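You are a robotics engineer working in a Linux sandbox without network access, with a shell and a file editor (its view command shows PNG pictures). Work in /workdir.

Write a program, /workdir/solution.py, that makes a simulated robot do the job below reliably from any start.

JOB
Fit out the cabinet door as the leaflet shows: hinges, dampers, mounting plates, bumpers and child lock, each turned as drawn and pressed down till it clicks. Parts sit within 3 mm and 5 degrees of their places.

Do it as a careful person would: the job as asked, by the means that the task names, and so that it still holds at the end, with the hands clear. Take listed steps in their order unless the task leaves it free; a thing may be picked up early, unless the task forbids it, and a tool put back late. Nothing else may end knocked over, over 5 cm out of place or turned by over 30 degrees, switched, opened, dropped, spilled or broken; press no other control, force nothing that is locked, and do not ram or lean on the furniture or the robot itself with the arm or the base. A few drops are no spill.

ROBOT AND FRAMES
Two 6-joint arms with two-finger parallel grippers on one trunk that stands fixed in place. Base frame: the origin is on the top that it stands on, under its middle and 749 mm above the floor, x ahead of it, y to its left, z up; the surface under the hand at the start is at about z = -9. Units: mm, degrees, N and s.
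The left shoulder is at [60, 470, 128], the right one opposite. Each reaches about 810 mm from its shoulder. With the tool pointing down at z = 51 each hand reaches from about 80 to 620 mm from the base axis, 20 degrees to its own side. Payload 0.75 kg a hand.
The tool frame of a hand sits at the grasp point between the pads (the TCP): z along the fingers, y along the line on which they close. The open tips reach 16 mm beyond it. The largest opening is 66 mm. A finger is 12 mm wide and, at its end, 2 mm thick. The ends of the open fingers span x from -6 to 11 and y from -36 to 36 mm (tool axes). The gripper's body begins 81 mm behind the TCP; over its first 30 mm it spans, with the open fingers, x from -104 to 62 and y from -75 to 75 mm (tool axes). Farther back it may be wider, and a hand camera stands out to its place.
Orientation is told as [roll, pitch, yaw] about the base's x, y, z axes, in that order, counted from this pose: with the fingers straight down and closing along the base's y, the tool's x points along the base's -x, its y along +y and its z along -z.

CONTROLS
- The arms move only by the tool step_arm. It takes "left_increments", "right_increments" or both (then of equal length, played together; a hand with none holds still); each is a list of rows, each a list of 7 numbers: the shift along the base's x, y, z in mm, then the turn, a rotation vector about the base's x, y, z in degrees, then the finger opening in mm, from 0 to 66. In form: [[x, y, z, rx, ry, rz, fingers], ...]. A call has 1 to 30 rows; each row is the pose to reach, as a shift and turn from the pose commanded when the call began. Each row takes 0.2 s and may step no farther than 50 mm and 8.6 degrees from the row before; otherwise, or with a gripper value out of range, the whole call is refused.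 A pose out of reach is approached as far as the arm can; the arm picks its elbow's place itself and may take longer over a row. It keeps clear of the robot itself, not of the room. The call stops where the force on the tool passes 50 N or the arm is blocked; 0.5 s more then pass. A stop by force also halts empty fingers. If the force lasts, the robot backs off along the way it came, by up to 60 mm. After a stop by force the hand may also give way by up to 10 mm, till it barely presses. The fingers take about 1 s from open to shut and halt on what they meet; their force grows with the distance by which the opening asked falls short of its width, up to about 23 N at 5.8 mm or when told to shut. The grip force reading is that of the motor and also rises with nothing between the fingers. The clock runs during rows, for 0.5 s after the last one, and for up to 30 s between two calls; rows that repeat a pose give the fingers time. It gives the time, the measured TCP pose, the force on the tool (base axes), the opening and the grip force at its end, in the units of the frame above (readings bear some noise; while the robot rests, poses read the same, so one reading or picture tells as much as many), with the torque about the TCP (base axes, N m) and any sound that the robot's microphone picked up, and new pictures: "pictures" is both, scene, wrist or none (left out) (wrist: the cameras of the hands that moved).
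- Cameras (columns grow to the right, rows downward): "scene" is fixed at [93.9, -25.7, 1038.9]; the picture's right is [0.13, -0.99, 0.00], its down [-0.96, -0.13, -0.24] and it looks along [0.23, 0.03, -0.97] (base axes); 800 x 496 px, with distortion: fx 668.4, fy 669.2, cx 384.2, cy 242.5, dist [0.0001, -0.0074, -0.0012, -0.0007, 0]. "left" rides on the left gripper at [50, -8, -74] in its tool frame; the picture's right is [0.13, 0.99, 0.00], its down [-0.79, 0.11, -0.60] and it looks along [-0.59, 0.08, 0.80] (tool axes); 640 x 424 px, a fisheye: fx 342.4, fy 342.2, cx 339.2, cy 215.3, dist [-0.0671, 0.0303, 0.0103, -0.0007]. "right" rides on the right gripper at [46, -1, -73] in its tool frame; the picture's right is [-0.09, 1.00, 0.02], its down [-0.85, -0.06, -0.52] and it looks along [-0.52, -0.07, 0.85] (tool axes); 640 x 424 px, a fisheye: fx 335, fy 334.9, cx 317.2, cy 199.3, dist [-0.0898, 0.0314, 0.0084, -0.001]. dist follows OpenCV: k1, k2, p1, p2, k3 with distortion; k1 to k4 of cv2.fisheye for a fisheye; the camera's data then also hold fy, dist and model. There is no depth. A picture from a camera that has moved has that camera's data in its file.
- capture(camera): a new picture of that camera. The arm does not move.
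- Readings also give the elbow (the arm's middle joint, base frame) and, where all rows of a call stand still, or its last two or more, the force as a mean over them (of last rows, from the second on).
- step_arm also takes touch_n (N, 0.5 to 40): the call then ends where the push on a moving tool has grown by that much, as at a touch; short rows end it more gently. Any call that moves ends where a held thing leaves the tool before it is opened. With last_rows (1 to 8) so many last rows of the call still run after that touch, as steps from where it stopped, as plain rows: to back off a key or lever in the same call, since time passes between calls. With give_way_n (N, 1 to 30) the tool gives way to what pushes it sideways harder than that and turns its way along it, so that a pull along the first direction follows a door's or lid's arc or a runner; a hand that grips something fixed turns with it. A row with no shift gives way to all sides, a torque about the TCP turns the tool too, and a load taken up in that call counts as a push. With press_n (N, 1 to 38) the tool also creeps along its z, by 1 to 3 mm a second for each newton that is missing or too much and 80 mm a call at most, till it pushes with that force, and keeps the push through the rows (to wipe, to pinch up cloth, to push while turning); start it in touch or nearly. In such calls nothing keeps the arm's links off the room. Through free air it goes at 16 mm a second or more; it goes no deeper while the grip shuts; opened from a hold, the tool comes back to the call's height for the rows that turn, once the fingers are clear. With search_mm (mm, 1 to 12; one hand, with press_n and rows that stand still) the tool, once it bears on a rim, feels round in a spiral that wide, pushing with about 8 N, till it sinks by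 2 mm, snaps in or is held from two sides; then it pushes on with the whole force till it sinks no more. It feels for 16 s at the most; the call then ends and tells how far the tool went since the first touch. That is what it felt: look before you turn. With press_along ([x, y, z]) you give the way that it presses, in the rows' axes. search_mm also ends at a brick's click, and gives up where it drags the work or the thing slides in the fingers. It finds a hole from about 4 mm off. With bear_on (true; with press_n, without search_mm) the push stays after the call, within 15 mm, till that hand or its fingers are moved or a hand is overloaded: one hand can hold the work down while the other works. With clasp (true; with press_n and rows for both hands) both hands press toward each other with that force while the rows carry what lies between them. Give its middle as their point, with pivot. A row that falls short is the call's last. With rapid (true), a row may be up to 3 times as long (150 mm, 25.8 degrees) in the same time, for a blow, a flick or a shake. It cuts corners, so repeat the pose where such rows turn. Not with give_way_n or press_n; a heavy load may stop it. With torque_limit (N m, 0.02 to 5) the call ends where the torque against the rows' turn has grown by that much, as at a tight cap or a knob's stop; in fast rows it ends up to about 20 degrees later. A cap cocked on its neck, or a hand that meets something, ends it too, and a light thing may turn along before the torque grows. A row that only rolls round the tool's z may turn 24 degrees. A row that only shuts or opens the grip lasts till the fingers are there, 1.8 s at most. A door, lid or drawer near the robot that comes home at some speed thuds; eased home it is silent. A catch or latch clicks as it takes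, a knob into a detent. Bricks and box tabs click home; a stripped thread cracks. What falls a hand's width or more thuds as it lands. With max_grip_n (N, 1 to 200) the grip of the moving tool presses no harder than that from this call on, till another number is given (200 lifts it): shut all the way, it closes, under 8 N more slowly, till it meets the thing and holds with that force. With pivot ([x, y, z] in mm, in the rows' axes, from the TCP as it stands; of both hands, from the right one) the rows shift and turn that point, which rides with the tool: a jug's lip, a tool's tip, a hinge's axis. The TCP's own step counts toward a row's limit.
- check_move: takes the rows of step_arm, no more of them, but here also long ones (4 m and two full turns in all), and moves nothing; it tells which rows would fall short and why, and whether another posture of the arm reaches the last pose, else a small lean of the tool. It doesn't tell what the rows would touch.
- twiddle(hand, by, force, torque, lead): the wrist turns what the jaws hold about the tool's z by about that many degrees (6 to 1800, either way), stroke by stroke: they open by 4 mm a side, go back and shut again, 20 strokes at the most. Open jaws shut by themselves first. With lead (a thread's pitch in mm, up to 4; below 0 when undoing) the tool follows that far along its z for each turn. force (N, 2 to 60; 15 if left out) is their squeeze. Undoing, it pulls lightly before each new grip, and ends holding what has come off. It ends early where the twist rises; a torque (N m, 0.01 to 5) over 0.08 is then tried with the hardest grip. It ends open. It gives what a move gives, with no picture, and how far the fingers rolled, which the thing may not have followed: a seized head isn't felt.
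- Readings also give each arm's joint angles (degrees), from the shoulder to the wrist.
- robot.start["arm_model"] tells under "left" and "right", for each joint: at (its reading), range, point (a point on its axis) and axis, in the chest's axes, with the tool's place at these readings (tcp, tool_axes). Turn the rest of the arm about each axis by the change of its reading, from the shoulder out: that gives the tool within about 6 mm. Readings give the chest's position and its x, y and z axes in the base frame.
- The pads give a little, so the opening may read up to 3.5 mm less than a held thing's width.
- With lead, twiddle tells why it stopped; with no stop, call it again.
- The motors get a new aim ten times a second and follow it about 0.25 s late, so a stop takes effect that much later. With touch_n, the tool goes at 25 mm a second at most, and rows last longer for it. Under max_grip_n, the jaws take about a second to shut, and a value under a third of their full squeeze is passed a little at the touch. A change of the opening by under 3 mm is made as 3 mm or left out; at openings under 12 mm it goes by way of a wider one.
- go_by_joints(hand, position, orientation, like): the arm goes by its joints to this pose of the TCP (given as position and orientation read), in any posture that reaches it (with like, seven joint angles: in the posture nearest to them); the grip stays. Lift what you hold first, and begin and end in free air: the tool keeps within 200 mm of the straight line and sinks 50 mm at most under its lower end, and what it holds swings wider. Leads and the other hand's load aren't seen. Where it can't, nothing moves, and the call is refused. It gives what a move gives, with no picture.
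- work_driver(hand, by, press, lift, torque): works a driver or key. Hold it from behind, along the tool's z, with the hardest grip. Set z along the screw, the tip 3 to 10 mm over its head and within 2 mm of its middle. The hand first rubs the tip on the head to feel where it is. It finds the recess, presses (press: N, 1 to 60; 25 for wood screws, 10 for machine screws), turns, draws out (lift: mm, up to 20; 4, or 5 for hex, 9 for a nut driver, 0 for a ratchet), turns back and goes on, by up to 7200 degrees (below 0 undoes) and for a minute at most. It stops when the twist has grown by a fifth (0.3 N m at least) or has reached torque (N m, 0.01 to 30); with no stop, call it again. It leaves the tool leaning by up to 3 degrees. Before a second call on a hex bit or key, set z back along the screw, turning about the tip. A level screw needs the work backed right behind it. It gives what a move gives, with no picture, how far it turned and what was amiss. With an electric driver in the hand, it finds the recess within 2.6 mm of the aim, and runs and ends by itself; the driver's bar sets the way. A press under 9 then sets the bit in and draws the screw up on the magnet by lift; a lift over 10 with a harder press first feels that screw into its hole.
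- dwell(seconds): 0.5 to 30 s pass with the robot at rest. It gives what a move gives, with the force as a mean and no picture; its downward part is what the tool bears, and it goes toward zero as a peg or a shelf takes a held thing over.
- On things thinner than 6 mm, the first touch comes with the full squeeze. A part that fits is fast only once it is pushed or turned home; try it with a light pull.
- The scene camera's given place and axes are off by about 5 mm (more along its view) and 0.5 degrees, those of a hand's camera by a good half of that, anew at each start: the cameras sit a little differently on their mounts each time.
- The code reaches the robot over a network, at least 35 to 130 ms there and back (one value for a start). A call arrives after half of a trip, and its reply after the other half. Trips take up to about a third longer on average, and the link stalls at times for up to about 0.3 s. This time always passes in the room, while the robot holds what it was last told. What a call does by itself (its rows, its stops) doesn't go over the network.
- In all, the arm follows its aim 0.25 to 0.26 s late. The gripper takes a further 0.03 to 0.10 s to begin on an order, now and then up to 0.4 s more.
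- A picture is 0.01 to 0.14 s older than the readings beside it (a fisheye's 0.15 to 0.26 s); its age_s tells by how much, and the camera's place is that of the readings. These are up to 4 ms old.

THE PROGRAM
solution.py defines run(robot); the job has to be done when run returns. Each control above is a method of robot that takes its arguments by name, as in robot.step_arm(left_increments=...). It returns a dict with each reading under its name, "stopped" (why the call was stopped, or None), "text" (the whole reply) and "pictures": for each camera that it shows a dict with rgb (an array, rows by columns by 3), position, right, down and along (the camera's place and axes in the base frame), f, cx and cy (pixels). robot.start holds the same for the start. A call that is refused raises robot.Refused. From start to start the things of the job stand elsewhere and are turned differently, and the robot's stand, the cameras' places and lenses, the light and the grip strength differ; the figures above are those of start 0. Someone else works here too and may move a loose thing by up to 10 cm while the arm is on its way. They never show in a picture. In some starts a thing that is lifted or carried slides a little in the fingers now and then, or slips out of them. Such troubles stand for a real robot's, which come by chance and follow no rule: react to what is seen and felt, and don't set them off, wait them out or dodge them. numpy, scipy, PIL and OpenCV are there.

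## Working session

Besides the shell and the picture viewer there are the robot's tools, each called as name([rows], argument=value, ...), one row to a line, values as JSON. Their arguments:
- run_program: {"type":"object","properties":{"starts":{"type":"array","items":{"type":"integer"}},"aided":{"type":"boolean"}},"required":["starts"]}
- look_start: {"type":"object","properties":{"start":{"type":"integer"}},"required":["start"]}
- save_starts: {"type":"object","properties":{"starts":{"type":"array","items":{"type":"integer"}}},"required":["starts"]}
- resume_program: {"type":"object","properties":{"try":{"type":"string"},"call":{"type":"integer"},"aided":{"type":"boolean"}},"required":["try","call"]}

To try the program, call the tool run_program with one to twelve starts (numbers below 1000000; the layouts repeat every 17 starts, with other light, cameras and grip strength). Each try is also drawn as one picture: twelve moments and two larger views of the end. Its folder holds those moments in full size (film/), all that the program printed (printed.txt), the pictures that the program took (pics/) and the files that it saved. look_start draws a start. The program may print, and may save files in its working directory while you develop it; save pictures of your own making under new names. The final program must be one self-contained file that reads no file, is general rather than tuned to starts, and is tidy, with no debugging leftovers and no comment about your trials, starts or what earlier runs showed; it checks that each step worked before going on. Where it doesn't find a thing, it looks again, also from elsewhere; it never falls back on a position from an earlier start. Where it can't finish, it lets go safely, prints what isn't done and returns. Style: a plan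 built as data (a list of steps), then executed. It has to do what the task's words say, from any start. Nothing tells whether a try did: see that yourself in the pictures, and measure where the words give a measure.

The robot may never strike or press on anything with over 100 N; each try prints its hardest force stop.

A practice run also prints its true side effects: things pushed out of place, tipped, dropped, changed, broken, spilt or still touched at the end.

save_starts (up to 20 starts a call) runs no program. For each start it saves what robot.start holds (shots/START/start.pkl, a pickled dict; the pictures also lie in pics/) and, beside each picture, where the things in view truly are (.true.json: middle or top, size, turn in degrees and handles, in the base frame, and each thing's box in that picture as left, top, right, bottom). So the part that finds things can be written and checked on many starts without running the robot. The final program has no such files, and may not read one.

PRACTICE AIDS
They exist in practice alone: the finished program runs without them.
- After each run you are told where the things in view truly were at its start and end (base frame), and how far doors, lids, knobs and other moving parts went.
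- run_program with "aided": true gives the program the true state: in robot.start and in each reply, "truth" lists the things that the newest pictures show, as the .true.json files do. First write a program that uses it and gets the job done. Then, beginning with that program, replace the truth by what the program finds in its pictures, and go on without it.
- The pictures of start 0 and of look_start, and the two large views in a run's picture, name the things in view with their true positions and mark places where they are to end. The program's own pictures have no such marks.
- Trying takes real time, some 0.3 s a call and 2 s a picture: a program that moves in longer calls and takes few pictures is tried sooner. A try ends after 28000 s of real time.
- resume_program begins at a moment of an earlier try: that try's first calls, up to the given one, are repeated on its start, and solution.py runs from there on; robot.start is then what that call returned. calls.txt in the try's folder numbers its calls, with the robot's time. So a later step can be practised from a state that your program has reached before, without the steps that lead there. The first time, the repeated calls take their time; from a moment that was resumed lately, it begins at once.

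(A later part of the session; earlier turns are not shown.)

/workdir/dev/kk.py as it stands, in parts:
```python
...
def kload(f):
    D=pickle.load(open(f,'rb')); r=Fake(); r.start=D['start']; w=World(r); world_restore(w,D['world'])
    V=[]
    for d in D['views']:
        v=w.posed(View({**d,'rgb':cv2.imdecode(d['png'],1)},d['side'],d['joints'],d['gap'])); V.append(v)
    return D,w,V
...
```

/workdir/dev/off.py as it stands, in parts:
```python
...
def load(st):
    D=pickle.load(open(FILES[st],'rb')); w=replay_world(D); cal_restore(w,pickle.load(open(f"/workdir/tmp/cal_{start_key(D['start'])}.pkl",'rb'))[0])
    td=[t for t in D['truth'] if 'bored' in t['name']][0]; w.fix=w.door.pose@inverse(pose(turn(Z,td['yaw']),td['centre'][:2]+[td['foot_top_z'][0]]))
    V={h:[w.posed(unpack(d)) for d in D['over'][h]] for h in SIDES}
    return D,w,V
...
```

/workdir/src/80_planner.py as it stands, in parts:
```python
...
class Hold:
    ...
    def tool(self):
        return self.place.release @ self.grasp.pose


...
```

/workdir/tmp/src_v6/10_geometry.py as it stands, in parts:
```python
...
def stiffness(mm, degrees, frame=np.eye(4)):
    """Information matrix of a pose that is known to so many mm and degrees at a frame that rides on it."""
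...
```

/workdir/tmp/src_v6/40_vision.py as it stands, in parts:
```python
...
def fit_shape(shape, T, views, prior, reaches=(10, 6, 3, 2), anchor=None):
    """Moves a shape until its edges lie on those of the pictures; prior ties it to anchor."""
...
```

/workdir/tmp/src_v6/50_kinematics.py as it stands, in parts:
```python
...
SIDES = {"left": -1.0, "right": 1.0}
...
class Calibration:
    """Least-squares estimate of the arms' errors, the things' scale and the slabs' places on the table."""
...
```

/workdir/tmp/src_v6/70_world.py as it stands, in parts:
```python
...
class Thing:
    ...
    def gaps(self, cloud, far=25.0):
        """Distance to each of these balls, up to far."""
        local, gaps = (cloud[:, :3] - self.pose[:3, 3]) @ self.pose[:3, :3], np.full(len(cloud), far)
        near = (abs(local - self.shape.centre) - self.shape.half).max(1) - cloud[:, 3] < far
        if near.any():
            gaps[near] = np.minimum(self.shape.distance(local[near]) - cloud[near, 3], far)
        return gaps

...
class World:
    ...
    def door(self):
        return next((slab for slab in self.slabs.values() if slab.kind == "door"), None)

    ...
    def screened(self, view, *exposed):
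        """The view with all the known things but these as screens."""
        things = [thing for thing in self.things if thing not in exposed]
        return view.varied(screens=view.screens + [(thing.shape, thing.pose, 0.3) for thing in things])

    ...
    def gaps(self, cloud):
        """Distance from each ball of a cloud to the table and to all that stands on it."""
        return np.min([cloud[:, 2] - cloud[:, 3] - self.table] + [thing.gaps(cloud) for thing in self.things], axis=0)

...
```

```bash
cd /workdir && cat src/80_planner.py
```

```text
# ---------------------------------------------------------------- choosing grasps and places to set parts down

@dataclass
class Handling:
    """How a kind of part is handled, in its own frame and at nominal size."""
    depth: float        # how far it sinks into its seat
    top: tuple          # where it is pressed home
    aside: tuple        # a shift by which it comes down on the rim of its hole
    pinches: list       # closing axis, a point, how far the fingertips reach past it, width and cost
    stands: list        # upward direction and cost on a level face


HANDLING = {
    "hinge": Handling(11, (0, 9, 66), (4.5, 0, 0),
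                      [(X, (0, 11, 46), 1, 17.8, 0), (X, (0, 11, 30), 1, 17.8, 0.2), (Y, (0, 12.65, 48), 1, 19.3, 4)],
                      [(Z, 0), ((0, 0.94, -0.33), 0.5), ((0, -0.98, 0.19), 0.5)]),
    "damper": Handling(7.4, (0, 0, 19.2), (0, -7, 0),
                       [(X, (0, 0, 9), 1, 23.8, 0), (Y, (0, 1.78, 13), 1, 21.45, 2), (Z, (0, 2, 5.9), 1, 26.6, 1)],
                       [(Z, 0.7), (Y, 0), ((0, -0.95, 0.3), 0), (-Y, 0.5), (X, 0), (-X, 0), (-Z, 0)]),
    "plate": Handling(44.3, (0, 0, 52), (4.5, -1.5, 0),
                      [(Y, (0, 0, 46), 1, 7.4, 0), (X, (0, 0, 46), 1, 10.7, 0.3),
                       (X, (0, 0, 14), 1, 10.7, 1), (X, (0, 5, 32.2), 3.5, 49.6, 2)],
                      [(Y, 2), ((0, -0.79, -0.61), 2), ((0, -0.91, 0.41), 2), (Z, 5)]),
    "bumper": Handling(8, (0, 0, 9), (5, 0, 0),
                       [(X, (0, 0, 4.5), 1, 13.8, 0), (X, (0, 0, 2.5), 1, 13.8, 0.5),
                        (X, (0, 0, -4.5), 1, 4.9, 2), (Z, (0, 0, 0.5), 1, 17, 4)],
                       [(Y, 1), (-Y, 1), (-Z, 0), (Z, 20)]),
    "lock": Handling(10, (0, 0, 40), (4.5, 0, 0),
                     [(X, (0, 0, 8), 1, 46, 0), (Y, (0, 0, 7), 1, 26, 0)],
                     [(Y, 0), (-Y, 0), (X, 1.5), (-X, 1.5), (Z, 5)]),
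}
PLAYS = {7.0: 0.0, 4.5: 0.3, 2.5: 1.0}  # room on each side of a part between the open fingers, and its cost
RETREAT = 32.0


@dataclass(eq=False)
class Grasp:
    pose: np.ndarray    # the tool in the part's frame
    width: float
    cost: float = 0.0
    rough: bool = False     # good enough to carry the part, but not to fit it


@dataclass(eq=False)
class Place:
    """A pose for a part; in a hole of a slab it has a depth."""
    pose: np.ndarray
    cost: float = 0.0
    depth: float = 0.0
    slab: Thing = None
    final: bool = False

    @property
    def release(self):
        """The pose from which the part finds the rest of the way by itself."""
        return shifted(self.pose, (self.depth > 0) * (1 + self.depth / 7) * Z)

    def tracker(self):
        """A function that gives the pose, wherever its slab is seen later on."""
        if self.slab is None:
            return lambda: self.pose
        relative = inverse(self.slab.pose) @ self.pose
        return lambda: self.slab.pose @ relative


@dataclass
class Hold:
    """The hand of an arm on a part at one place."""
    arm: Arm
    grasp: Grasp
    place: Place
    opening: float
    cost: float

    @property
    def tool(self):
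        return self.place.release @ self.grasp.pose


def backed(T, distance):
    return T @ pose(None, -distance * Z)


@functools.cache
def grasps(kind, scale):
    """The ways to pinch a part without touching it elsewhere."""
    cloud, result = nominal_shape(kind).cloud[:, :3] * scale, []
    for axis, point, reach, width, cost in HANDLING[kind].pinches:
        for closing, degrees in itertools.product((axis, -axis), range(0, 360, 10)):
            along = turn(axis, degrees) @ np.roll(axis, 1)
            T = pose(np.c_[np.cross(closing, along), closing, along], np.multiply(point, scale) + reach * along) @ pose(None, -TIP)
            swept = np.vstack([apply(inverse(backed(T, distance)), cloud) for distance in range(0, 30, 3)])
            if finger_screen(round(width * scale + 4)).distance(swept).min() > 1:
                result.append(Grasp(T, width * scale, cost))
    return result


def rough_grasps(world, part):
    """For many attitudes of the hand, the pinch with the most room that holds a part just as it lies."""
    steps = np.arange(-part.shape.radius - 6, part.shape.radius + 6, 1.25)
    plane = np.dstack(np.meshgrid(steps, steps)) @ [X, Z]
    tips = hand_cloud(0)[hand_cloud(0)[:, 2] > -20] - np.r_[TIP, 0]
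    result = []
    for yaw, roll, pitch in itertools.product(range(0, 360, 15), (-22, 0, 22), (-20, 0, 20)):
        T = inverse(part.pose) @ pose(turn(Z, yaw) @ turn(X, roll) @ turn(Y, pitch) @ TOOL_DOWN, part.centre)
        sides = [1e5 - part.shape.cast(eye, unit(apply(T, plane).reshape(-1, 3) - eye))[0] for eye in apply(T, [1e5 * Y, -1e5 * Y])]
        sides = np.maximum(sides, -99).reshape(2, *plane.shape[:2])
        front, back, thickness = (cv2.dilate(layer, np.ones((16, 7)), anchor=(3, 15)) for layer in (*sides, sum(sides)))
        width = front + back
        slope, skew = width - cv2.erode(width, np.ones((3, 3))), 1 - thickness / width
        costs = 2 + 1.5 * slope + 15 * skew + np.linalg.norm(plane, axis=2) / 20
        cells = np.flatnonzero((width > 4) & (width < 54) & (slope < 1.6) & (skew < 0.2))
        options = []
        for cell in cells[::1 + len(cells) // 20]:
            middle = plane.reshape(-1, 3)[cell] + (front - back).flat[cell] / 2 * Y
            options.append(Grasp(T @ pose(None, middle - TIP), width.flat[cell], costs.flat[cell], True))
        if options:
            clouds = [placed(tips + np.sign(tips[:, 1:2]) * [0, g.width / 2 + 2.5, 0, 0], part.pose @ g.pose @ pose(None, TIP))
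                      for g in options]
            room, play = (thing.gaps(np.vstack(clouds)).reshape(len(options), -1).min(1) for thing in (world, part))
            for option, mm in zip(options, play):
                option.cost += 2 * max(2 - mm, 0) ** 2
            result.append(options[np.argmin(tightness(room) + [g.cost for g in options])])
    return result


def variants(kind, place):
    """The place in all the turns that look the same."""
    turns = range(0, 360, 15) if kind == "bumper" else [0]
    return [replace(place, pose=place.pose @ pose(turn(Z, degrees))) for degrees in turns]


def free_spots(world):
    """Level, empty spots on the slabs and on the table between them and the arms, each with its free radius."""
    chart = Chart((90, -540), (560, 540))
    heights = world.floor(chart.places)
    feet = [apply(slab.pose, slab.shape.corners) for slab in world.slabs.values()] + [arm.linkage.shoulder for arm in world.arms]
    bounds = ConvexHull(np.vstack(feet)[:, :2]).equations
    free = (chart.places @ bounds[:, :2].T + bounds[:, 2]).max(2) < 30
    free &= cv2.morphologyEx(heights, cv2.MORPH_GRADIENT, np.ones((3, 3))) < 0.5
    free &= (chart.places[..., 0] > 180) | (abs(chart.places[..., 1]) < 350)
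    for thing in world.things:
        free &= ~chart.over(thing, 6) | (thing in world.slabs.values())
        for hole in thing.shape.holes:
            free &= np.linalg.norm(chart.places - apply(thing.pose, hole.centre)[:2], axis=2) > hole.radius - 5
    room = cv2.distanceTransform(np.pad(free, 1).astype(np.uint8), cv2.DIST_L2, 5)[1:-1, 1:-1] * chart.CELL
    merits, spots = np.minimum(room, 55) - np.linalg.norm(chart.places - world.door.centre[:2], axis=2) / 100, []
    while len(spots) < 16 and merits.max() > 22:
        cell = np.unravel_index(merits.argmax(), merits.shape)
        spots.append((np.r_[chart.places[cell], heights[cell]], room[cell]))
        merits[np.linalg.norm(chart.places - chart.places[cell], axis=2) < 95] = 0
    return spots


def resting_places(world, kind, stands):
    """Where a part can be set down to be taken anew: on a free spot, or in its holder on a board."""
    shape, handling, places = world.shapes[kind], HANDLING[kind], []
    for (spot, room), (up, cost), yaw in itertools.product(free_spots(world), stands, range(0, 360, 30)):
        if room > shape.radius + 5:
            rotation = turn(Z, yaw) @ resting(up)
            T = pose(rotation, np.r_[(spot - rotation @ shape.centre)[:2], spot[2] - (shape.corners @ rotation[2]).min()])
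            places.append(Place(T, cost + 20 / (room - shape.radius) + abs(spot[1]) / 500))
    for board in world.slabs.values():
        for T in HOLDERS.get((board.kind, kind), []):
            T = board.pose @ pose(T[:3, :3], T[:3, 3] * world.scale)
            if all(part.gaps(placed(shape.cloud, T)).min() > 8 for part in world.parts):
                places += variants(kind, Place(T, 3, min(handling.depth, 12) * world.scale, board))
    return places


def posture_cost(arm, tools, depths):
    """The cost of each of these tool poses by its tilt and by how near to its limits the arm comes on the way."""
    lifted = tools + (depths + 20)[:, None, None] * np.outer(np.eye(4)[2], np.eye(4)[3])
    margin = np.min([arm.linkage.margin(arm.solve(T)) for T in (tools, lifted, backed(tools, RETREAT))], axis=0)
    sight = unit(TIP - arm.calibration.mounts[arm.side][:3, 3])
    tilt, slant = (np.arccos(np.clip(-tools[:, 2, :3] @ way, -1, 1)) for way in (Z, sight))
    stretch = np.maximum(np.linalg.norm(tools[:, :2, 3] - arm.linkage.shoulder[:2], axis=1) - 600, 0) / 70
    costs = 1.2 * tilt ** 2 + np.where(depths > 0, 1, 0.3) * (slant ** 2 + 2 * tilt ** 12 + stretch ** 2) + 4 / (2 + abs(margin))
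    return np.where(margin > 0.5, costs, np.inf)


def tightness(clearance):
    """The cost of passing a thing so closely."""
    return np.where(clearance > -1.2, np.maximum(2 - clearance / 2, 0) ** 2, np.inf)


def hand_room(world, gap, tools):
    """The least distance between the things and the hand at these poses."""
    least = world.clearance(np.vstack([placed(hand_cloud(round(gap)), T) for T in tools]))
    points = np.vstack([apply(thing.pose, thing.shape.cloud[:, :3]) for thing in world.things])
    points = np.vstack([apply(inverse(T), points) for T in tools])
    points = points[np.linalg.norm(points + 15 * Z, axis=1) < 45 + gap / 2]
    return min([least, *finger_screen(round(gap)).distance(points)])


def rate(world, arm, grasp, place):
    """A hold's cost: the open hand comes and goes along its fingers, the shut one straight up and down."""
    T = place.release @ grasp.pose
    shut = hand_room(world, grasp.width, [shifted(T, height * Z) for height in (8, 20, 40, 70)])
    way = [T, backed(T, RETREAT / 2), *(shifted(backed(T, RETREAT), height * Z) for height in (0, 25, 55))]
    best = Hold(arm, grasp, place, 66, np.inf)
    for play, cost in PLAYS.items() if grasp.width else [(0, 0)]:
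        if cost + tightness(shut) < best.cost:
            opening = min(grasp.width + 2 * play, 66)
            cost += tightness(min(shut, hand_room(world, opening, way)))
            best = min(best, Hold(arm, grasp, place, opening, cost), key=lambda hold: hold.cost)
    best.cost += 0.7 * sum(np.less(apart(T, failed), (15, 14)).all() for failed in world.failures) ** 2
    best.cost += grasp.cost / 2 + posture_cost(arm, T[None], np.array([place.depth]))[0]
    return best


def hopeful_costs(world, places, hands):
    """The least that each hand, an arm and a grasp, can cost at each place."""
    poses, depths = np.array([place.release for place in places]), np.array([place.depth for place in places])
    floors = np.where([place.cost > 0 for place in places], world.floor(poses[:, :3, 3]), world.table)
    costs = np.full((len(places), len(hands)), np.inf)
    for column, (arm, grasp) in enumerate(hands):
        tools = poses @ grasp.pose
        rows, cloud = np.flatnonzero((tools[:, 2, 2] < -0.45) & ~(grasp.rough & (depths > 0))), hand_cloud(round(grasp.width + 5))
        if len(rows):
            lowest = (tools[rows, 2, :3] @ cloud[:, :3].T - cloud[:, 3]).min(1) + tools[rows, 2, 3]
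            costs[rows, column] = posture_cost(arm, tools[rows], depths[rows]) + tightness(lowest - floors[rows]) + grasp.cost / 2
    return costs


def cheapest_moves(costs, tolls, starts, ends):
    """The cheapest chain of moves (row, column, row) from a start to an end; each stop on the way has a toll."""
    to_go = np.where(ends, 0, np.inf)
    for _ in range(7):
        onward = (costs + to_go[:, None]).min(0)
        to_go = np.where(ends, 0, (costs + onward).min(1) + tolls)
    row = (costs[:starts] + onward).min(1).argmin()
    moves = []
    while not ends[row] and (costs[row] + onward).min() < np.inf:
        column = (costs[row] + onward).argmin()
        moves.append((row, column, row := (costs[:, column] + to_go).argmin()))
    return moves


def plan_moves(world, part, seat, extra=(), holder=None):
    """The moves, each a hold to take the part and one to set it down, that bring a part to its seat."""
    hands = [(arm, grasp) for arm in world.arms for grasp in (*grasps(part.kind, world.scale), *extra)]
    starts = variants(part.kind, Place(part.pose))
    places = starts + variants(part.kind, seat) + resting_places(world, part.kind, HANDLING[part.kind].stands)
    if holder:
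        hands.append((holder, replace(holder.grasp, pose=inverse(part.pose))))
    costs, holds = hopeful_costs(world, places, hands), {}
    if holder:
        costs[:len(starts)] = np.inf
        costs[0, -1], holds[0, len(hands) - 1] = 0, None
    tolls = np.array([3 + place.cost if place.cost else np.inf for place in places])
    ends = np.array([place.final for place in places])
    while moves := cheapest_moves(costs, tolls, len(starts), ends):
        unrated = {(row, column) for start, column, end in moves for row in (start, end)} - set(holds)
        if not unrated:
            break
        for row, column in unrated:
            holds[row, column] = rate(world, *hands[column], places[row])
            costs[row, column] = holds[row, column].cost
    return [(holds[start, column], holds[end, column]) for start, column, end in moves]


def plan_pick(world, part, seat):
    """The hold to take a part with, on its way to a seat."""
    with world.without(part):
        moves = plan_moves(world, part, seat)
        if not moves or moves[0][0].cost > 4:
            moves = plan_moves(world, part, seat, rough_grasps(world, part))
    if not moves:
        raise Trouble(f"there is no way to bring the {part.kind} to its seat")
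    say("plan", describe(moves))  #D
    return moves[0][0]


def plan_release(world, arm, seat):
    """The hold to set an arm's load down with: in its seat, on the way there, or else as it hangs."""
    if moves := plan_moves(world, arm.load, seat, holder=arm):
        say("release", describe(moves))  #D
        return moves[0][1]
    grasp = replace(arm.grasp, pose=inverse(arm.load.pose), rough=True)
    stands = HANDLING[arm.load.kind].stands + [((arm.tool @ arm.load.pose)[2, :3], 25), (-grasp.pose[:3, 2], 30)]
    places = resting_places(world, arm.load.kind, stands)
    costs = hopeful_costs(world, places, [(arm, grasp)])[:, 0] + [place.cost for place in places]
    holds = (rate(world, arm, grasp, places[row]) for row in np.argsort(costs) if costs[row] < np.inf)
    if hold := next((hold for hold in holds if hold.cost < np.inf), None):
        say("release anywhere", show(hold))  #D
        return hold
    raise Trouble(f"there is no place for the {arm.load.kind}")


def plan_press(world, part, seat):
    """The hold that sets the edge of the shut fingertips level on the top of a part."""
    top, holds = apply(seat.pose, np.multiply(HANDLING[part.kind].top, world.scale)), []
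    with world.without(part):
        for arm, lean, swing, spin in itertools.product(world.arms, (0, 10, 20, 30, 38), range(-90, 91, 30), (-90, 90)):
            x, y, _ = top - arm.linkage.shoulder
            rotation = turn(Z, np.degrees(np.arctan2(y, x)) + swing) @ turn(Y, -lean) @ turn(Z, spin) @ TOOL_DOWN
            edge = TIP - 1.7 * np.sign(rotation[2, 1].round(3)) * Y
            T = pose(rotation, top - rotation @ edge)
            if arm.linkage.margin(arm.solve(T)) > 0:
                holds.append(rate(world, arm, Grasp(inverse(seat.pose) @ T, 0, lean / 15), replace(seat, depth=0)))
    best = min(holds, key=lambda hold: hold.cost, default=None)
    if best is None or best.cost == np.inf:
        raise Trouble(f"the {part.kind} is out of reach")
    return best
```

```bash
cd /workdir && cat dev/kk.py dev/k2.py dev/v1.py exp/debug.py; cat lg st build.sh
```

```text
from lib import *
class Fake: pass
def kload(f):
    D=pickle.load(open(f,'rb')); r=Fake(); r.start=D['start']; w=World(r); world_restore(w,D['world'])
    V=[]
    for d in D['views']:
        v=w.posed(View({**d,'rgb':cv2.imdecode(d['png'],1)},d['side'],d['joints'],d['gap'])); V.append(v)
    return D,w,V
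def kf(run,n): return glob.glob('/workdir/runs/%s/k%04d_*.pkl'%(run,n))[0]
def kshow(run,ns,n=330,cols=4):
    ims=[]
    for i in ns:
        D,w,V=kload(kf(run,i)); sh=w.shapes[D['kind']]
        for v in V:
            items=[(sh,D['pose'])]+([(sh,D['before'])] if 'before' in D else [])
            im=overlay(v,items,n,half=None if 'spot' not in D else max(45,sh.radius*2.2)); cv2.putText(im,str(i),(3,14),0,.5,(255,0,0)); ims.append(im)
    sheet(ims,cols)
if __name__=='__main__': kshow(sys.argv[1],[int(a) for a in sys.argv[2:]])
from kk import *
def multi(L,n=300,cols=4):
    ims=[]
    for run,i in L:
        D,w,V=kload(kf(run,i)); sh=w.shapes[D['kind']]
        for v in V:
            im=overlay(v,[(sh,D['pose'])],n,half=max(45,sh.radius*2.2)); cv2.putText(im,run[-3:]+' '+str(i),(3,14),0,.5,(255,0,0)); ims.append(im)
    sheet(ims,cols)
if __name__=='__main__': multi([(a.split(':')[0],int(a.split(':')[1])) for a in sys.argv[1:]])
from kk import *
for a in sys.argv[1:]:
    run,n=a.split(':'); D,w,V=kload(kf(run,int(n))); c=w.calibration
    print(a,{k:c[k] for k in c.blocks if k.startswith(V[0].side+' ') and 'board' not in k})
    for v in V:
        out=[]
        for t in [w.door]+[p for p in w.parts if np.linalg.norm(p.centre-D['spot'])<60 and p.kind=='hinge']:
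            f=fit_shape(t.shape,t.pose,[w.screened(v,t)],stiffness((3,3,.1),.1),(12,8,5,3,2)); out.append('%s %.2f/%d %s'%(t.kind,f.score,f.merit,(f.pose-t.pose)[:3,3]))
        sh=w.shapes[D['kind']]; f=fit_shape(sh,D['pose'],[w.screened(v)],stiffness((3,3,.1),1),(12,8,5,3,2)); out.append('%s %.2f/%d %s'%(D['kind'],f.score,f.merit,apply(f.pose,sh.centre)-apply(D['pose'],sh.centre)))
        print(v.joints.round(),' | '.join(out))


import pickle, time, os
np.set_printoptions(precision=1, suppress=True, linewidth=200)
DBG = dict(n=0, notes=[], k=0, robot=None, world=None)
DROP = os.path.exists('/workdir/tmp/DROP'); RNG = np.random.default_rng()
class Spy:
    def __init__(s, robot):
        s.r = robot; s.start = s.last = robot.start; s.Refused = robot.Refused; s.n = 0; s.truth = []
    def __getattr__(s, k):
        def f(**kw):
            if k == 'step_arm' and DROP and DBG['world']:
                (key, rows), = kw.items(); arm = [a for a in DBG['world'].arms if a.side in key][0]
                if arm.load and not arm.halted and len(rows) >= 10 and np.linalg.norm(rows[-1][:2]) > 80 and DBG.setdefault('drops', []).count(arm.load.kind) < 1 and RNG.random() < .45:
                    DBG['drops'].append(arm.load.kind); n = RNG.integers(4, len(rows) - 1)
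                    s.r.step_arm(**{key: rows[:n - 1] + [r[:6] + [min(arm.gap + 14, 66)] for r in rows[n - 1:n + 2]]})
                    s.last = r = s.r.step_arm(**{key: [[0] * 7] * 3}); s.n += 2
                    return {**r, 'stopped': 'TEST DROP'}
            r = getattr(s.r, k)(**kw); s.n += 1
            if 't' in r: s.last = r
            if r.get('truth'): s.truth = r['truth']
            for l in r['text'].splitlines():
                if l.startswith('heard'): note('<' + l + '>')
            return r
        return f
def spy(robot):
    DBG['robot'] = Spy(robot); return DBG['robot']
def note(s): DBG['notes'].append(s)
def say(*a):
    r = DBG['robot']
    print('%4d %4d' % (r.last['t'], r.n) if r else '', *a, '{' + ' '.join(DBG['notes']) + '}' if DBG['notes'] else '', flush=True, file=LOG() if r else None); DBG['notes'].clear()
    DBG['n'] += a[0] == 'TROUBLE'
    if r and (r.last['t'] > (6500 if DROP else 4200) or DBG['n'] > (24 if DROP else 11)): print('ABORT', flush=True); os._exit(0)
@functools.cache
def LOG(): return open('log.txt', 'w')
def troubled(e):
    import traceback
    say('TROUBLE', e if isinstance(e, Trouble) else traceback.format_exc())
def degs(o): return np.r_[o[:3], np.degrees(o[3:])]
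def show(h):
    T = h.place.pose @ h.grasp.pose
    return '%s t%d%s o%.0f c%.1f' % ('SEAT' if h.place.final else 'HOLDER' if h.place.depth else '(%d,%d)up%s' % (*h.place.pose[:2, 3], ''.join('%+d' % round(x) for x in h.place.pose[2, :3])), angle(T[:3, 2], -Z), '^' if T[2, 0] > .1 else 'v' if T[2, 0] < -.1 else '', (h.opening - h.grasp.width) / 2, h.cost)
def describe(M):
    return ' | '.join('%s%.0f %s > %s' % (b.arm.side[0].upper() + '~' * b.grasp.rough, b.grasp.width, '' if a is None else show(a) if i == 0 else show(a).split(' ', 1)[1], show(b)) for i, (a, b) in enumerate(M))
def pack(v):
    return dict(png=cv2.imencode('.jpg', v.rgb, [cv2.IMWRITE_JPEG_QUALITY, 97, cv2.IMWRITE_JPEG_SAMPLING_FACTOR, 0x111111])[1], f=v.focal[0], fy=v.focal[1], cx=v.middle[0], cy=v.middle[1], dist=v.distortion[3::-1], side=v.side, joints=v.joints, gap=v.gap)
def world_state(w):
    c = w.calibration
    return dict(v={k: getattr(c, k) for k in ('blocks', 'values', 'expected', 'spreads', 'mounts')}, scale=w.scale, slabs={n: (t.kind, t.pose) for n, t in w.slabs.items()}, parts=[(p.kind, p.pose, p.clicked) for p in w.parts],
                leaf=[(t.shape.solids[0].points, t.pose) for t in w.fixtures if t.kind == 'leaflet'], loads=[a.load and (a.load.kind, a.load.pose, vars(a.grasp)) for a in w.arms])
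def world_restore(w, S):
    vars(w.calibration).update(copy.deepcopy(S['v'])); w.scale = S['scale']; w.shapes = {k: nominal_shape(k).scaled(w.scale) for k in MODELS}
    w.slabs = {n: Thing(k, w.shapes[k], T) for n, (k, T) in S['slabs'].items()}; w.parts = [Thing(k, w.shapes[k], T, c) for k, T, c in S['parts']]
    w.fixtures += [Thing('leaflet', Shape([Solid(P, 'white')], spacing=500), T) for P, T in S['leaf']]
    for a, l in zip(w.arms, S['loads']):
        if l: a.load = Thing(l[0], w.shapes[l[0]], l[1]); a.grasp = Grasp(**l[2]); a.opening = 0.
def keep(tag, views, world, **kw):
    r = DBG['robot']
    if not r: return
    DBG['world'] = world = world or DBG['world']
    start = {**r.start, 'pictures': {k: {**p, 'rgb': None} for k, p in r.start['pictures'].items()}}
    pickle.dump(dict(views=[pack(v) for v in views], world=world_state(world), truth=r.truth, start=start, **kw), open('k%04d_%s.pkl' % (r.n, tag), 'wb'))
def start_key(start): return '/workdir/tmp/world_%d_%d_%d.pkl' % (start['left_position'][0] * 10, start['right_position'][2] * 10, start['pictures']['left']['f'] * 10)
def restore(w):
    DBG['world'] = w
    if not os.path.exists('/workdir/tmp/USE_CACHE') or not os.path.exists(start_key(w.robot.start)): return False
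    world_restore(w, pickle.load(open(start_key(w.robot.start), 'rb')))
    for a in w.arms[::-1]: w.park(a)
    return True
def store(w):
    try: pickle.dump(world_state(w), open(start_key(w.robot.start), 'wb'))
    except OSError: pickle.dump(world_state(w), open(os.path.basename(start_key(w.robot.start)), 'wb'))
#!/bin/bash
sed 's/{[dlr] [0-9][^}<:]*}//; s/\b[dlr] [01]\.[0-9][0-9]\/-\?[0-9]* [0-9.]* \?//g; s/  */ /g; s/\[ /[/g; s/-0\. /0 /g; s/\. / /g' /workdir/runs/$1/log.txt | grep '^ \?[0-9]' | cut -c1-${3:-170} | sed -n "${2:-1,\$}p"
#!/bin/bash
for r in /workdir/runs/$1*; do echo "${r##*/} taps $(grep -c ' tap ' $r/log.txt) gauges $(grep -c ' gauge ' $r/log.txt) snaps $(grep -o 'heard: snap' $r/log.txt | wc -l) pops $(grep -o 'heard:[^>]*pop' $r/log.txt | wc -l) presses $(grep -c ' press ' $r/log.txt) picks $(grep -c ' shut ' $r/log.txt) examine $(grep -c ' examine ' $r/log.txt) surveys $(grep -c ' lacking ' $r/log.txt)"; done
#!/bin/bash
# build.sh        -> final (lines ending in #D stripped);  build.sh dev -> with debug lines
cd /workdir
if [ -n "$1" ]; then cat src/*.py exp/debug.py > solution.py; else cat src/*.py | grep -v '#D$' > solution.py; fi
python3 -c "exec(open('/workdir/solution.py').read())" && wc -l solution.py
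```

```bash
cd /workdir && ls runs/029_start345 | head -80 | tr '\n' ' '; echo; ./lg 029_start345 | grep -n "examine\|TROUBLE\|=====" | sed -n 1,80p; sed -n 1,5p runs/029_start345/calls.txt | cut -c1-300
```

```text
calls.txt film film.png k0160_survey.pkl k0175_examine.pkl k0188_examine.pkl k0205_examine.pkl k0214_pick.pkl k0226_load.pkl k0325_survey.pkl k0342_examine.pkl k0349_pick.pkl k0360_load.pkl k0364_load.pkl k0367_load.pkl k0390_examine.pkl k0398_pick.pkl k0409_load.pkl k0413_load.pkl k0417_load.pkl k0450_examine.pkl k0485_examine.pkl k0492_pick.pkl k0504_load.pkl k0507_load.pkl k0510_load.pkl k0543_examine.pkl k0576_examine.pkl k0583_pick.pkl k0594_load.pkl k0598_load.pkl k0602_load.pkl k0626_examine.pkl k0635_pick.pkl k0646_load.pkl k0650_load.pkl k0654_load.pkl k0676_examine.pkl k0683_pick.pkl k0695_load.pkl k0698_load.pkl k0735_examine.pkl k0767_examine.pkl k0774_pick.pkl k0785_load.pkl k0789_load.pkl k0791_load.pkl k0794_load.pkl k0797_load.pkl k0843_examine.pkl k0876_examine.pkl k0884_pick.pkl k0895_load.pkl k0899_load.pkl k0939_examine.pkl k1042_survey.pkl k1054_examine.pkl k1067_examine.pkl k1081_examine.pkl k1095_examine.pkl k1109_examine.pkl k1124_examine.pkl k1136_examine.pkl k1153_examine.pkl k1258_survey.pkl k1272_examine.pkl k1286_examine.pkl k1302_examine.pkl k1315_examine.pkl k1327_examine.pkl k1339_examine.pkl k1351_examine.pkl k1365_examine.pkl k1457_survey.pkl k1471_examine.pkl k1486_examine.pkl k1499_examine.pkl k1514_examine.pkl k1527_examine.pkl k1540_examine.pkl 
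1: 0 0 ===== find the door and its parts 
5: 275 175 examine [488 -308 -1.] bumper 4 1 0.63/31/36 up [0 1 -0.] 
6: 300 188 examine [530 426 -1.] bumper 4 1 0.61/31/39 up [-0.1 1 0 ] 
8: 300 188 ===== fit the first hinge 
9: 333 205 examine [474 361 49.] hinge 4 1 0.58/117/159 up [0 0 1.] off [0 0 0.4 0.1 0.4 1.1] 
16: 373 228 TROUBLE the left arm stopped: TEST DROP 
17: 378 233 TROUBLE the hinge has slipped out of the left hand 
19: 523 342 examine [567 251 14.] hinge 4 1 0.60/191/219 up [0.7 -0.7 0 ] off [0.3 -2.7 -1.3 0 0.3 0.4] 
29: 596 390 examine [385 33 35.] hinge 4 1 0.56/161/228 up [0 -1 0.2] off [-0.5 -0.2 -0.3 0.5 -0.7 -1.2] 
41: 679 450 examine [484 132 48.] hinge 4 1 0.59/123/161 up [0 0 1.] off [-0.3 -0.5 -0.3 0.8 0.2 0.1] 
43: 714 469 ===== fit the second hinge 
44: 746 485 examine [431 -241 49.] hinge 4 1 0.60/132/169 up [0 0 1.] off [0 0.4 0 0.1 -0.1 -0.3] 
56: 828 543 examine [482 -62 47.] hinge 4 1 0.63/149/186 up [0 0 1.] off [0 0 -0.4 0 0.1 0.4] 
58: 863 562 ===== fit the first damper 
59: 893 576 examine [426 210 4.] damper 4 1 0.53/45/66 up [-0.1 1 0 ] off [-0.1 1.8 -0.2 1.6 -1.2 -5.9] 
69: 972 626 examine [384 35 20.] damper 4 1 0.57/62/84 up [0 1 0.] off [-0.7 2.1 -0.7 -1.3 -0.2 1.1] 
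79:1045 676 examine [383 34 25.] damper 4 1 0.56/56/73 up [0 0 1.] off [0.2 0.6 0.7 1 0.3 -0.5] 
91:1121 735 examine [473 132 25.] damper 4 1 0.51/27/37 up [0 0 1.] off [-0.5 0.2 0.7 0.5 0.1 0.6] 
93:1141 751 ===== fit the second damper 
94:1170 767 examine [361 -142 34.] damper 4 1 0.62/74/86 up [0 0 1.] off [0.2 -0.3 -0.4 -0.8 0.3 -0.5] 
102:1204 789 TROUBLE the damper has slid in the fingers 
112:1270 843 examine [470 -62 25.] damper 4 1 0.53/28/37 up [0 -0.1 1 ] off [0 -1.4 0.3 -4.3 0.5 0.1] 
114:1297 862 ===== fit the first mounting plate 
115:1323 876 examine [409 385 47.] plate 4 2 0.49/59/87 up [0 0 1.] off [-0.3 0.1 0.7 -0.3 0.1 -0.1] 
126:1412 939 examine [512 132 69.] plate 4 2 0.39/11/28 up [0 0 1.] off [-1.1 0.6 0.3 1 2.5 -0.8] 
127:1412 939 TROUBLE the plate is not where it was 
128:1581 1054 examine [350 -264 25.] plate 4 2 0.00/0/0 up [0 0 1.] 
129:1607 1067 examine [250 -122 -1.] plate 4 2 0.00/0/0 up [0 0 1.] 
130:1641 1081 examine [460 344 25.] plate 4 2 0.00/0/0 up [0 0 1.] 
131:1669 1095 examine [536 126 -1.] plate 4 2 0.38/3/7 up [-0.9 0 0.5] 
132:1700 1109 examine [226 -312 -1.] plate 4 2 0.00/0/0 up [0 0 1.] 
133:1739 1124 examine [404 297 25.] plate 4 2 0.00/0/0 up [0 0 1.] 
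134:1763 1136 examine [472 360 25.] plate 4 2 0.00/0/0 up [0 0 1.] 
135:1803 1153 examine [356 -184 25.] plate 4 2 0.00/0/0 up [0 0 1.] 
137:1976 1272 examine [428 -242 25.] plate 4 2 0.00/0/0 up [0 0 1.] 
138:2011 1286 examine [184 394 -1.] plate 4 2 0.00/0/0 up [0 0 1.] 
139:2046 1302 examine [416 -56 17.] plate 4 2 0.00/0/0 up [0 0 1.] 
140:2080 1315 examine [486 468 -1.] plate 4 2 0.00/0/0 up [0 0 1.] 
141:2106 1327 examine [468 200 -1.] plate 4 2 0.00/0/0 up [0 0 1.] 
142:2132 1339 examine [504 258 -1.] plate 4 2 0.00/0/0 up [0 0 1.] 
143:2159 1351 examine [274 210 -1.] plate 4 2 0.00/0/0 up [0 0 1.] 
144:2189 1365 examine [186 558 -1.] plate 4 2 0.00/0/0 up [0 0 1.] 
146:2347 1471 examine [488 -578 -1.] plate 4 2 0.00/0/0 up [0 0 1.] 
147:2386 1486 examine [524 86 -1.] plate 4 2 0.00/0/0 up [0 0 1.] 
148:2412 1499 examine [532 144 -1.] plate 4 2 0.00/0/0 up [0 0 1.] 
149:2448 1514 examine [268 -566 -1.] plate 4 2 0.00/0/0 up [0 0 1.] 
150:2477 1527 examine [490 -32 22.] plate 4 2 0.00/0/0 up [0 0 1.] 
151:2508 1540 examine [588 492 -1.] plate 4 2 0.00/0/0 up [0 0 1.] 
152:2535 1553 examine [284 444 -1.] plate 4 2 0.00/0/0 up [0 0 1.] 
153:2562 1566 examine [590 414 -1.] plate 4 2 0.00/0/0 up [0 0 1.] 
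155:2562 1566 TROUBLE no plate is to be seen 
156:2735 1682 examine [468 -136 -1.] plate 4 2 0.00/0/0 up [0 0 1.] 
157:2761 1695 examine [352 -264 25.] plate 4 2 0.00/0/0 up [0 0 1.] 
158:2786 1707 examine [488 -290 -1.] plate 4 2 0.00/0/0 up [0 0 1.] 
159:2821 1722 examine [536 126 -1.] plate 4 2 0.00/0/0 up [0 0 1.] 
160:2859 1738 examine [548 -580 -1.] plate 4 2 0.00/0/0 up [0 0 1.] 
161:2903 1754 examine [56 46 -1.] plate 4 2 0.00/0/0 up [0 0 1.] 
162:2931 1767 examine [462 342 25.] plate 4 2 0.00/0/0 up [0 0 1.] 
163:2964 1781 examine [250 -122 -1.] plate 4 2 0.00/0/0 up [0 0 1.] 
165:2964 1781 TROUBLE no plate is to be seen 
166:3138 1899 examine [566 164 -1.] plate 4 2 0.00/0/0 up [0 0 1.] 
167:3175 1914 examine [226 -566 -1.] plate 4 2 0.00/0/0 up [0 0 1.] 
168:3202 1928 examine [400 -580 -1.] plate 4 2 0.00/0/0 up [0 0 1.] 
169:3226 1941 examine [336 -576 -1.] plate 4 2 0.00/0/0 up [0 0 1.] 
170:3257 1954 examine [404 297 25.] plate 4 2 0.00/0/0 up [0 0 1.] 
171:3282 1967 examine [472 360 25.] plate 4 2 0.00/0/0 up [0 0 1.] 
172:3315 1982 examine [356 -184 25.] plate 4 2 0.00/0/0 up [0 0 1.] 
173:3339 1994 examine [428 -242 25.] plate 4 2 0.00/0/0 up [0 0 1.] 
175:3339 1994 TROUBLE no plate is to be seen 
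176:3500 2101 examine [490 -578 -1.] plate 4 2 0.00/0/0 up [0 0 1.] 
177:3538 2117 examine [320 206 -1.] plate 4 2 0.00/0/0 up [0 0 1.] 
178:3563 2129 examine [524 88 -1.] plate 4 2 0.00/0/0 up [0 0 1.] 
179:3596 2143 examine [228 -316 -1.] plate 4 2 0.00/0/0 up [0 0 1.] 
180:3633 2157 examine [472 198 -1.] plate 4 2 0.00/0/0 up [0 0 1.] 
181:3664 2170 examine [588 492 -1.] plate 4 2 0.00/0/0 up [0 0 1.] 
182:3702 2185 examine [414 -56 17.] plate 4 2 0.00/0/0 up [0 0 1.] 
183:3732 2199 examine [494 -30 22.] plate 4 2 0.00/0/0 up [0 0 1.] 
185:3732 2199 TROUBLE no plate is to be seen 
186:3907 2315 examine [628 420 -1.] plate 4 2 0.00/0/0 up [0 0 1.] 
187:3941 2329 examine [202 -568 -1.] plate 4 2 0.00/0/0 up [0 0 1.] 
1 2.4 s step_arm
2 7.2 s step_arm
3 8.0 s go_by_joints
4 8.8 s go_by_joints
5 12.8 s step_arm
```

```bash
cd /workdir/dev && export OMP_NUM_THREADS=1 OPENBLAS_NUM_THREADS=1 && cat > v2.py <<'E'
from kk import *
R=[]
for f in sorted(glob.glob('/workdir/runs/02[789]_*/k*_examine.pkl')):
    D=pickle.load(open(f,'rb'))
    if not D['hints']: continue
    D,w,V=kload(f)
    if w.door.gaps(np.array([(*D['spot'],0)]),80)[0]>60: continue
    for v in V:
        t=w.door
        fit=fit_shape(t.shape,t.pose,[w.screened(v,t)],stiffness((3,3,.1),.1),(12,8,5,3,2))
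        if fit.merit>10: R.append((f.split('/')[3],f.split('/')[4],v.side,*v.joints,fit.score,fit.merit,*(fit.pose-t.pose)[:2,3]))
pickle.dump(R,open('../tmp/v2.pkl','wb'))
A=np.array([r[3:] for r in R]); e=np.hypot(A[:,8],A[:,9])
for lo,hi in [(0,30),(30,33),(33,36),(36,40),(40,50),(50,70),(70,100),(100,170)]:
    m=(A[:,2]>=lo)&(A[:,2]<hi)
    if m.any(): print(lo,hi,m.sum(),np.percentile(e[m],[50,90,99,100]).round(2))
for r,x in zip(R,e):
    if x>1: print(r[:3],np.round(r[3:],1))
E
time python3 v2.py
```

```text
0 30 4 [0.76 3.46 4.44 4.55]
30 33 11 [0.28 0.72 3.55 3.87]
33 36 19 [0.29 0.97 2.35 2.59]
36 40 14 [0.28 0.7  1.17 1.23]
40 50 93 [0.22 0.49 1.35 1.53]
50 70 395 [0.24 0.5  0.83 1.52]
70 100 575 [0.23 0.46 1.13 2.15]
100 170 260 [0.24 0.5  0.74 1.21]
('027_start308', 'k0535_examine.pkl', 'right') [  68.     8.5  104.5    1.6   66.8 -130.9    0.7   69.3   -1.    -0.7]
('027_start308', 'k0725_examine.pkl', 'left') [  69.3   20.5   86.3   -0.4   74.7 -135.1    0.7   69.3   -1.3    0.1]
('027_start311', 'k0563_examine.pkl', 'left') [39.5 34.9 63.1  3.5 84.3 46.1  0.7 60.8  1.5  0.2]
('027_start311', 'k0748_examine.pkl', 'left') [ 32.3  46.3  34.    3.9 102.  -73.1   0.8 117.    0.5  -1.1]
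('027_start313', 'k0614_examine.pkl', 'left') [43.6 23.  82.2 -1.9 76.7 47.7  0.7 56.2  1.4  0. ]
('027_start313', 'k0703_examine.pkl', 'right') [49.4 46.4 41.3  2.7 90.9 48.2  0.7 55.6  1.5  0.1]
('027_start313', 'k1065_examine.pkl', 'right') [44.7 32.7 70.2  2.8 76.3 48.6  0.7 38.7  2.1  0.3]
('027_start315', 'k0744_examine.pkl', 'right') [51.6 43.2 47.6 -2.  88.9 48.3  0.7 61.   1.3  0.2]
('027_start315', 'k1220_examine.pkl', 'right') [ 65.5  17.2  93.5  -2.   69.4 134.8   0.8  66.2   0.7  -0.7]
('028_start317', 'k0539_examine.pkl', 'left') [49.3 23.8 82.1  1.  75.1 47.7  0.7 54.1  1.6 -0.1]
('028_start319', 'k0863_examine.pkl', 'left') [ 30.6  49.7  25.7   4.4 117.1  46.8   0.8  64.8  -1.4  -4.3]
('029_start342', 'k0706_examine.pkl', 'right') [  68.5    8.9  103.6    1.8   67.  -130.1    0.7   78.9   -1.    -0.6]
('029_start342', 'k0896_examine.pkl', 'left') [  69.7   21.1   86.2   -0.4   73.9 -135.     0.7   63.8   -1.1    0.2]
('029_start342', 'k1379_examine.pkl', 'left') [  70.    21.1   86.    -0.8   74.  -134.5    0.7   63.5   -1.1    0.1]
('029_start345', 'k0843_examine.pkl', 'right') [48.4 47.8 39.9 -2.  90.4 47.4  0.7 49.1  1.2  0.2]
('029_start345', 'k0939_examine.pkl', 'left') [ 28.6  48.7  30.7  19.2 103.6  66.2   0.9  75.3  -1.4  -3.6]
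('029_start345', 'k0939_examine.pkl', 'left') [ 26.1  48.   33.3  18.7 102.6 -51.5   0.8 112.9   1.5  -2.1]
('029_start349', 'k1855_examine.pkl', 'right') [ 57.6  26.3  78.9  -2.   75.1 134.5   0.7  62.4   0.3  -1.2]
('029_start353', 'k0856_examine.pkl', 'left') [33.9 22.5 81.6  3.8 73.2 47.3  0.7 53.4  1.   0.6]
real	1m46.179s
user	1m44.144s
sys	0m1.177s
```

```bash
cd /workdir && sed -n 922,941p runs/029_start345/calls.txt; echo; sed -n 848,864p runs/028_start319/calls.txt; ls runs/029_start345/pics | head -5; cat runs/029_start345/pics/$(ls runs/029_start345/pics | grep json | sed -n 20p)
```

```text
922 1388.6 s step_arm
923 1389.7 s step_arm
924 1390.5 s step_arm
925 1391.8 s step_arm
926 1393.6 s step_arm
927 1395.5 s step_arm
928 1396.6 s dwell
929 1396.7 s capture
930 1400.3 s step_arm
931 1401.4 s dwell
932 1402.5 s dwell
933 1402.6 s capture
934 1406.6 s step_arm
935 1407.7 s dwell
936 1407.8 s capture
937 1411.3 s step_arm
938 1412.4 s dwell
939 1412.5 s capture
940 1426.4 s step_arm
941 1427.5 s dwell

848 1335.3 s step_arm
849 1336.8 s step_arm
850 1338.4 s step_arm
851 1339.7 s step_arm
852 1340.9 s dwell
853 1342.0 s dwell
854 1342.2 s capture
855 1345.7 s step_arm
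856 1346.8 s dwell
857 1346.9 s capture
858 1351.1 s step_arm
859 1352.3 s dwell
860 1352.4 s capture
861 1354.9 s step_arm
862 1356.1 s dwell
863 1356.2 s capture
864 1366.7 s step_arm
000_left.json
000_left.png
000_right.json
000_right.png
000_scene.json
{"position": [214.8, -13.8, 269.0], "right": [-0.9283, 0.3572, -0.1027], "down": [0.241, 0.7888, 0.5655], "along": [0.2831, 0.5002, -0.8184], "f": 358.7, "cx": 319.5, "cy": 211.2, "fy": 358.5, "dist": [-0.0703, 0.0081, 0.0043, -0.0003], "model": "fisheye", "age_s": 0.252}
```

```bash
cd /workdir/dev && export OMP_NUM_THREADS=1 OPENBLAS_NUM_THREADS=1 && ls ../runs/029_start345/pics | wc -l && ls ../runs/029_start345/pics | sed -n 6,12p && cat > v3.py <<'E'
from kk import *
import json
R=pickle.load(open('../tmp/v2.pkl','rb'))
out=[]
cache={}
for r in R:
    run,kfile,side=r[:3]; q=np.array(r[3:9])
    if run not in cache:
        J={s:np.array([json.load(open(f))['position'] for f in sorted(glob.glob('/workdir/runs/%s/pics/*_%s.json'%(run,s)))]) for s in SIDES}
        D=pickle.load(open('/workdir/runs/%s/%s'%(run,kfile),'rb'))
        cache[run]=J,Calibration(D['start'])
    J,c=cache[run]
    p=(c.linkages[side].tool(q)@c.brackets[side])[:3,3]
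    d=J[side]-p; i=np.linalg.norm(d,axis=1).argmin()
    out.append((np.hypot(*r[-2:]),np.linalg.norm(d[i]),q[2]))
    if out[-1][0]>1.1 or (out[-1][1]>0.6 and out[-1][1]<8): print(run,kfile,q.round(),np.round(r[-2:],1),d[i].round(1))
A=np.array(out); print(np.percentile(A[:,1],[10,50,90,99]))
E
python3 v3.py | tail -60
```

```text
2102
000_scene.png
009_left.json
009_left.png
013_left.json
013_left.png
016_left.json
016_left.png
028_start316 k0654_examine.pkl [63. 16. 92.  4. 72. 45.] [-0.   0.1] [-0.2  0.1 -0.7]
028_start316 k0654_examine.pkl [  60.   24.   76.    4.   80. -134.] [-0.2 -0.4] [ 0.1  0.3 -0.5]
028_start316 k0841_examine.pkl [  57.   24.   72.    4.   84. -132.] [ 0.1 -0.3] [-0.   0.1 -0.6]
028_start316 k1497_examine.pkl [ 77.  11. 102.  20.  70. 115.] [-0.  -0.1] [-0.1  0.5 -0.4]
028_start317 k0539_examine.pkl [49. 24. 82.  1. 75. 48.] [ 1.6 -0.1] [-0.1 -0.2  0.2]
028_start317 k0747_examine.pkl [ 64.  37.  62. -18.  83. 145.] [0.7 0.2] [-0.3 -0.6 -0.2]
028_start317 k1129_examine.pkl [ 60.  29.  76.   1.  76. -46.] [ 0.3 -0.2] [-0.7  0.1  0.3]
028_start317 k1196_examine.pkl [ 76.  11. 102.  -4.  66. 136.] [ 0.  -0.2] [-0.2 -0.3 -0.5]
028_start317 k1196_examine.pkl [ 74.   6. 109.  -4.  64.  49.] [0.  0.3] [ 0.6 -0.2 -0.5]
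028_start318 k0258_examine.pkl [ 39.  36.  58.  -3.  85. 113.] [-0.3  0.1] [ 0.1  0.2 -0.6]
028_start318 k0574_examine.pkl [ 54.  42.  51.  -3.  85. 137.] [-0.1  0. ] [-0.1  0.7 -0.5]
028_start318 k1193_examine.pkl [ 57.  25.  79.  -2.  74. -42.] [-0.   0.1] [ 0.2 -0.5 -0.3]
028_start319 k0542_examine.pkl [34. 21. 82.  4. 74. 47.] [-0.2 -0.2] [-0.1  0.2 -0.6]
028_start319 k0863_examine.pkl [ 31.  50.  26.   4. 117.  47.] [-1.4 -4.3] [-0.1 -0.1 -0.1]
028_start319 k1007_examine.pkl [ 35.  32.  66.  28.  49. 133.] [-0.5 -0.2] [ 0.3  0.3 -0.5]
028_start320 k0986_examine.pkl [  77.   24.   81.   -2.   75. -134.] [ 0.  -0.1] [-0.4  0.1 -0.5]
028_start322 k0266_examine.pkl [  61.   42.   48.  -21.   76. -143.] [ 0. -0.] [ 0.2 -0.6  0.1]
028_start322 k0507_examine.pkl [ 54.  22.  82.  -5.  77. -45.] [ 0.  -0.1] [ 0.1 -0.6  0.3]
028_start322 k0811_examine.pkl [ 56.  14.  96.  -9.  33. 138.] [ 0.2 -0.3] [0.5 0.2 0.4]
028_start322 k1003_examine.pkl [ 60.  30.  70.  -4.  82. 135.] [0.1 0.1] [-0.2  0.4  0.5]
028_start322 k1177_examine.pkl [ 70.  -4. 119.  -5.  67.  51.] [ 0.  -0.3] [0.3 0.3 0.6]
028_start324 k0520_examine.pkl [ 72.  -6. 127.   0.  55. -47.] [ 0.3 -0.1] [-0.3  0.4 -0.4]
028_start324 k0520_examine.pkl [ 77.  -0. 121.   1.  56. 134.] [0.3 0.3] [ 0.2 -0.6 -0.1]
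028_start324 k1016_examine.pkl [ 60.  35.  65.   1.  77. 133.] [-0.   0.1] [ 0.1  0.1 -0.7]
028_start324 k1016_examine.pkl [  57.   34.   66.    1.   77. -131.] [0.1 0.4] [ 0.4 -0.  -0.6]
028_start324 k1064_examine.pkl [ 58.  27.  78.   0.  72. -20.] [ 0.1 -0.1] [-0.5  0.2 -0.5]
028_start324 k1162_examine.pkl [ 61.  33.  67.   1.  76. 109.] [-0.4  0. ] [ 0.3 -0.4 -0.5]
028_start324 k1209_examine.pkl [ 39.  25.  84.   1.  67. 134.] [0.1 0.1] [ 0.2 -0.5 -0.3]
028_start324 k1255_examine.pkl [  36.   26.   84.   -1.   68. -131.] [-0.1 -0.4] [ 0.3  0.5 -0.3]
028_start324 k1255_examine.pkl [40. 21. 91. -0. 65. 49.] [-0.1  0.3] [-0.1 -0.7 -0.3]
028_start324 k1301_examine.pkl [ 36.  20.  92.   0.  65. -45.] [ 0.3 -0.6] [-0.3  0.4 -0.4]
028_start324 k1468_examine.pkl [ 44.  41.  54.   1.  81. 108.] [-0.1 -0. ] [ 0.  -0.5 -0.5]
028_start324 k1501_examine.pkl [ 78.  15. 101.   1.  61. -46.] [ 0.3 -0.1] [-0.3  0.3 -0.4]
029_start342 k0369_examine.pkl [ 66.  28.  72.   2.  79. 134.] [-0.3 -0. ] [ 0.4 -0.4  0.2]
029_start342 k0645_examine.pkl [65. 23. 83.  2. 74. 48.] [-0.1  0.1] [-0.2  0.5  0.3]
029_start342 k0706_examine.pkl [ 67.   6. 108.   2.  66. -72.] [-0.  0.] [-0.6 -0.1  0.5]
029_start342 k0706_examine.pkl [  68.    9.  104.    2.   67. -130.] [-1.  -0.6] [ 0.  -0.3  0.2]
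029_start342 k1292_examine.pkl [ 60. -10. 128.   2.  62. 111.] [ 0.2 -0. ] [0.3 0.6 0.2]
029_start342 k1379_examine.pkl [  70.   21.   86.   -1.   74. -135.] [-1.1  0.1] [-0.  -0.   0.1]
029_start342 k1709_examine.pkl [  53.   38.   55.    2.   86. -130.] [-0.2  0.2] [ 0.3 -0.5  0.2]
029_start344 k0680_examine.pkl [  59.   45.   41.   -1.   91. -127.] [ 0.1 -0.1] [-0.2  0.5  0.3]
029_start344 k1287_examine.pkl [ 53.  40.  52.  -0.  85. 138.] [0.3 0.1] [-0.7  0.1 -0.1]
029_start345 k0543_examine.pkl [47. 49. 32. -2. 96. 22.] [-0.   0.2] [0.6 0.1 0.4]
029_start345 k0843_examine.pkl [  42.   18.   95.    2.   30. -136.] [ 0.1 -0.1] [-0.4  0.5 -0.1]
029_start345 k0843_examine.pkl [48. 48. 40. -2. 90. 47.] [1.2 0.2] [ 0.4 -0.1  0.3]
029_start345 k0939_examine.pkl [ 29.  49.  31.  19. 104.  66.] [-1.4 -3.6] [-0.3 -0.1  0. ]
029_start345 k0939_examine.pkl [ 26.  48.  33.  19. 103. -51.] [ 1.5 -2.1] [0.4 0.2 0.2]
029_start347 k0600_examine.pkl [  38.    3.  116.    3.   28. -137.] [0.  0.2] [ 0.5 -0.3  0. ]
029_start347 k0769_examine.pkl [ 63.  27.  76.   3.  76. 134.] [ 0.2 -0. ] [-0.3  0.7 -0.1]
029_start349 k0269_examine.pkl [ 45.  27.  73.   1.  78. 106.] [-0.2  0.3] [-0.6 -0.2  0.5]
029_start349 k0789_examine.pkl [ 57.  29.  75.   1.  75. -22.] [ 0.3 -0.3] [-0.1  0.3  0.5]
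029_start349 k0841_examine.pkl [ 81.  26.  82.   1.  70. 107.] [ 0.3 -0.3] [-0.   0.3  0.5]
029_start349 k1855_examine.pkl [ 58.  26.  79.  -2.  75. 134.] [ 0.3 -1.2] [ 0.1  0.2 -0. ]
029_start351 k0485_examine.pkl [ 54.  37.  56.  -4.  87. 135.] [ 0.1 -0.1] [-0.2  0.4  0.6]
029_start351 k1938_examine.pkl [ 75.  12. 101.  -4.  66. 135.] [ 0.1 -0. ] [-0.3  0.5  0.3]
029_start353 k0699_examine.pkl [ 35.  -2. 120.   4.  59. -48.] [ 0.1 -0.1] [-0.6  0.4  0.1]
029_start353 k0856_examine.pkl [34. 22. 82.  4. 73. 47.] [1.  0.6] [-0.2 -0.3 -0.3]
029_start353 k0856_examine.pkl [ 22.  23.  83.  19.  74. -34.] [-0.1  0. ] [-0.6  0.3 -0.1]
029_start353 k0937_examine.pkl [72. 25. 81. -5. 72. 47.] [ 0.6 -0. ] [-0.8  0.1  0.2]
[0.18 0.35 0.56 0.75]
```

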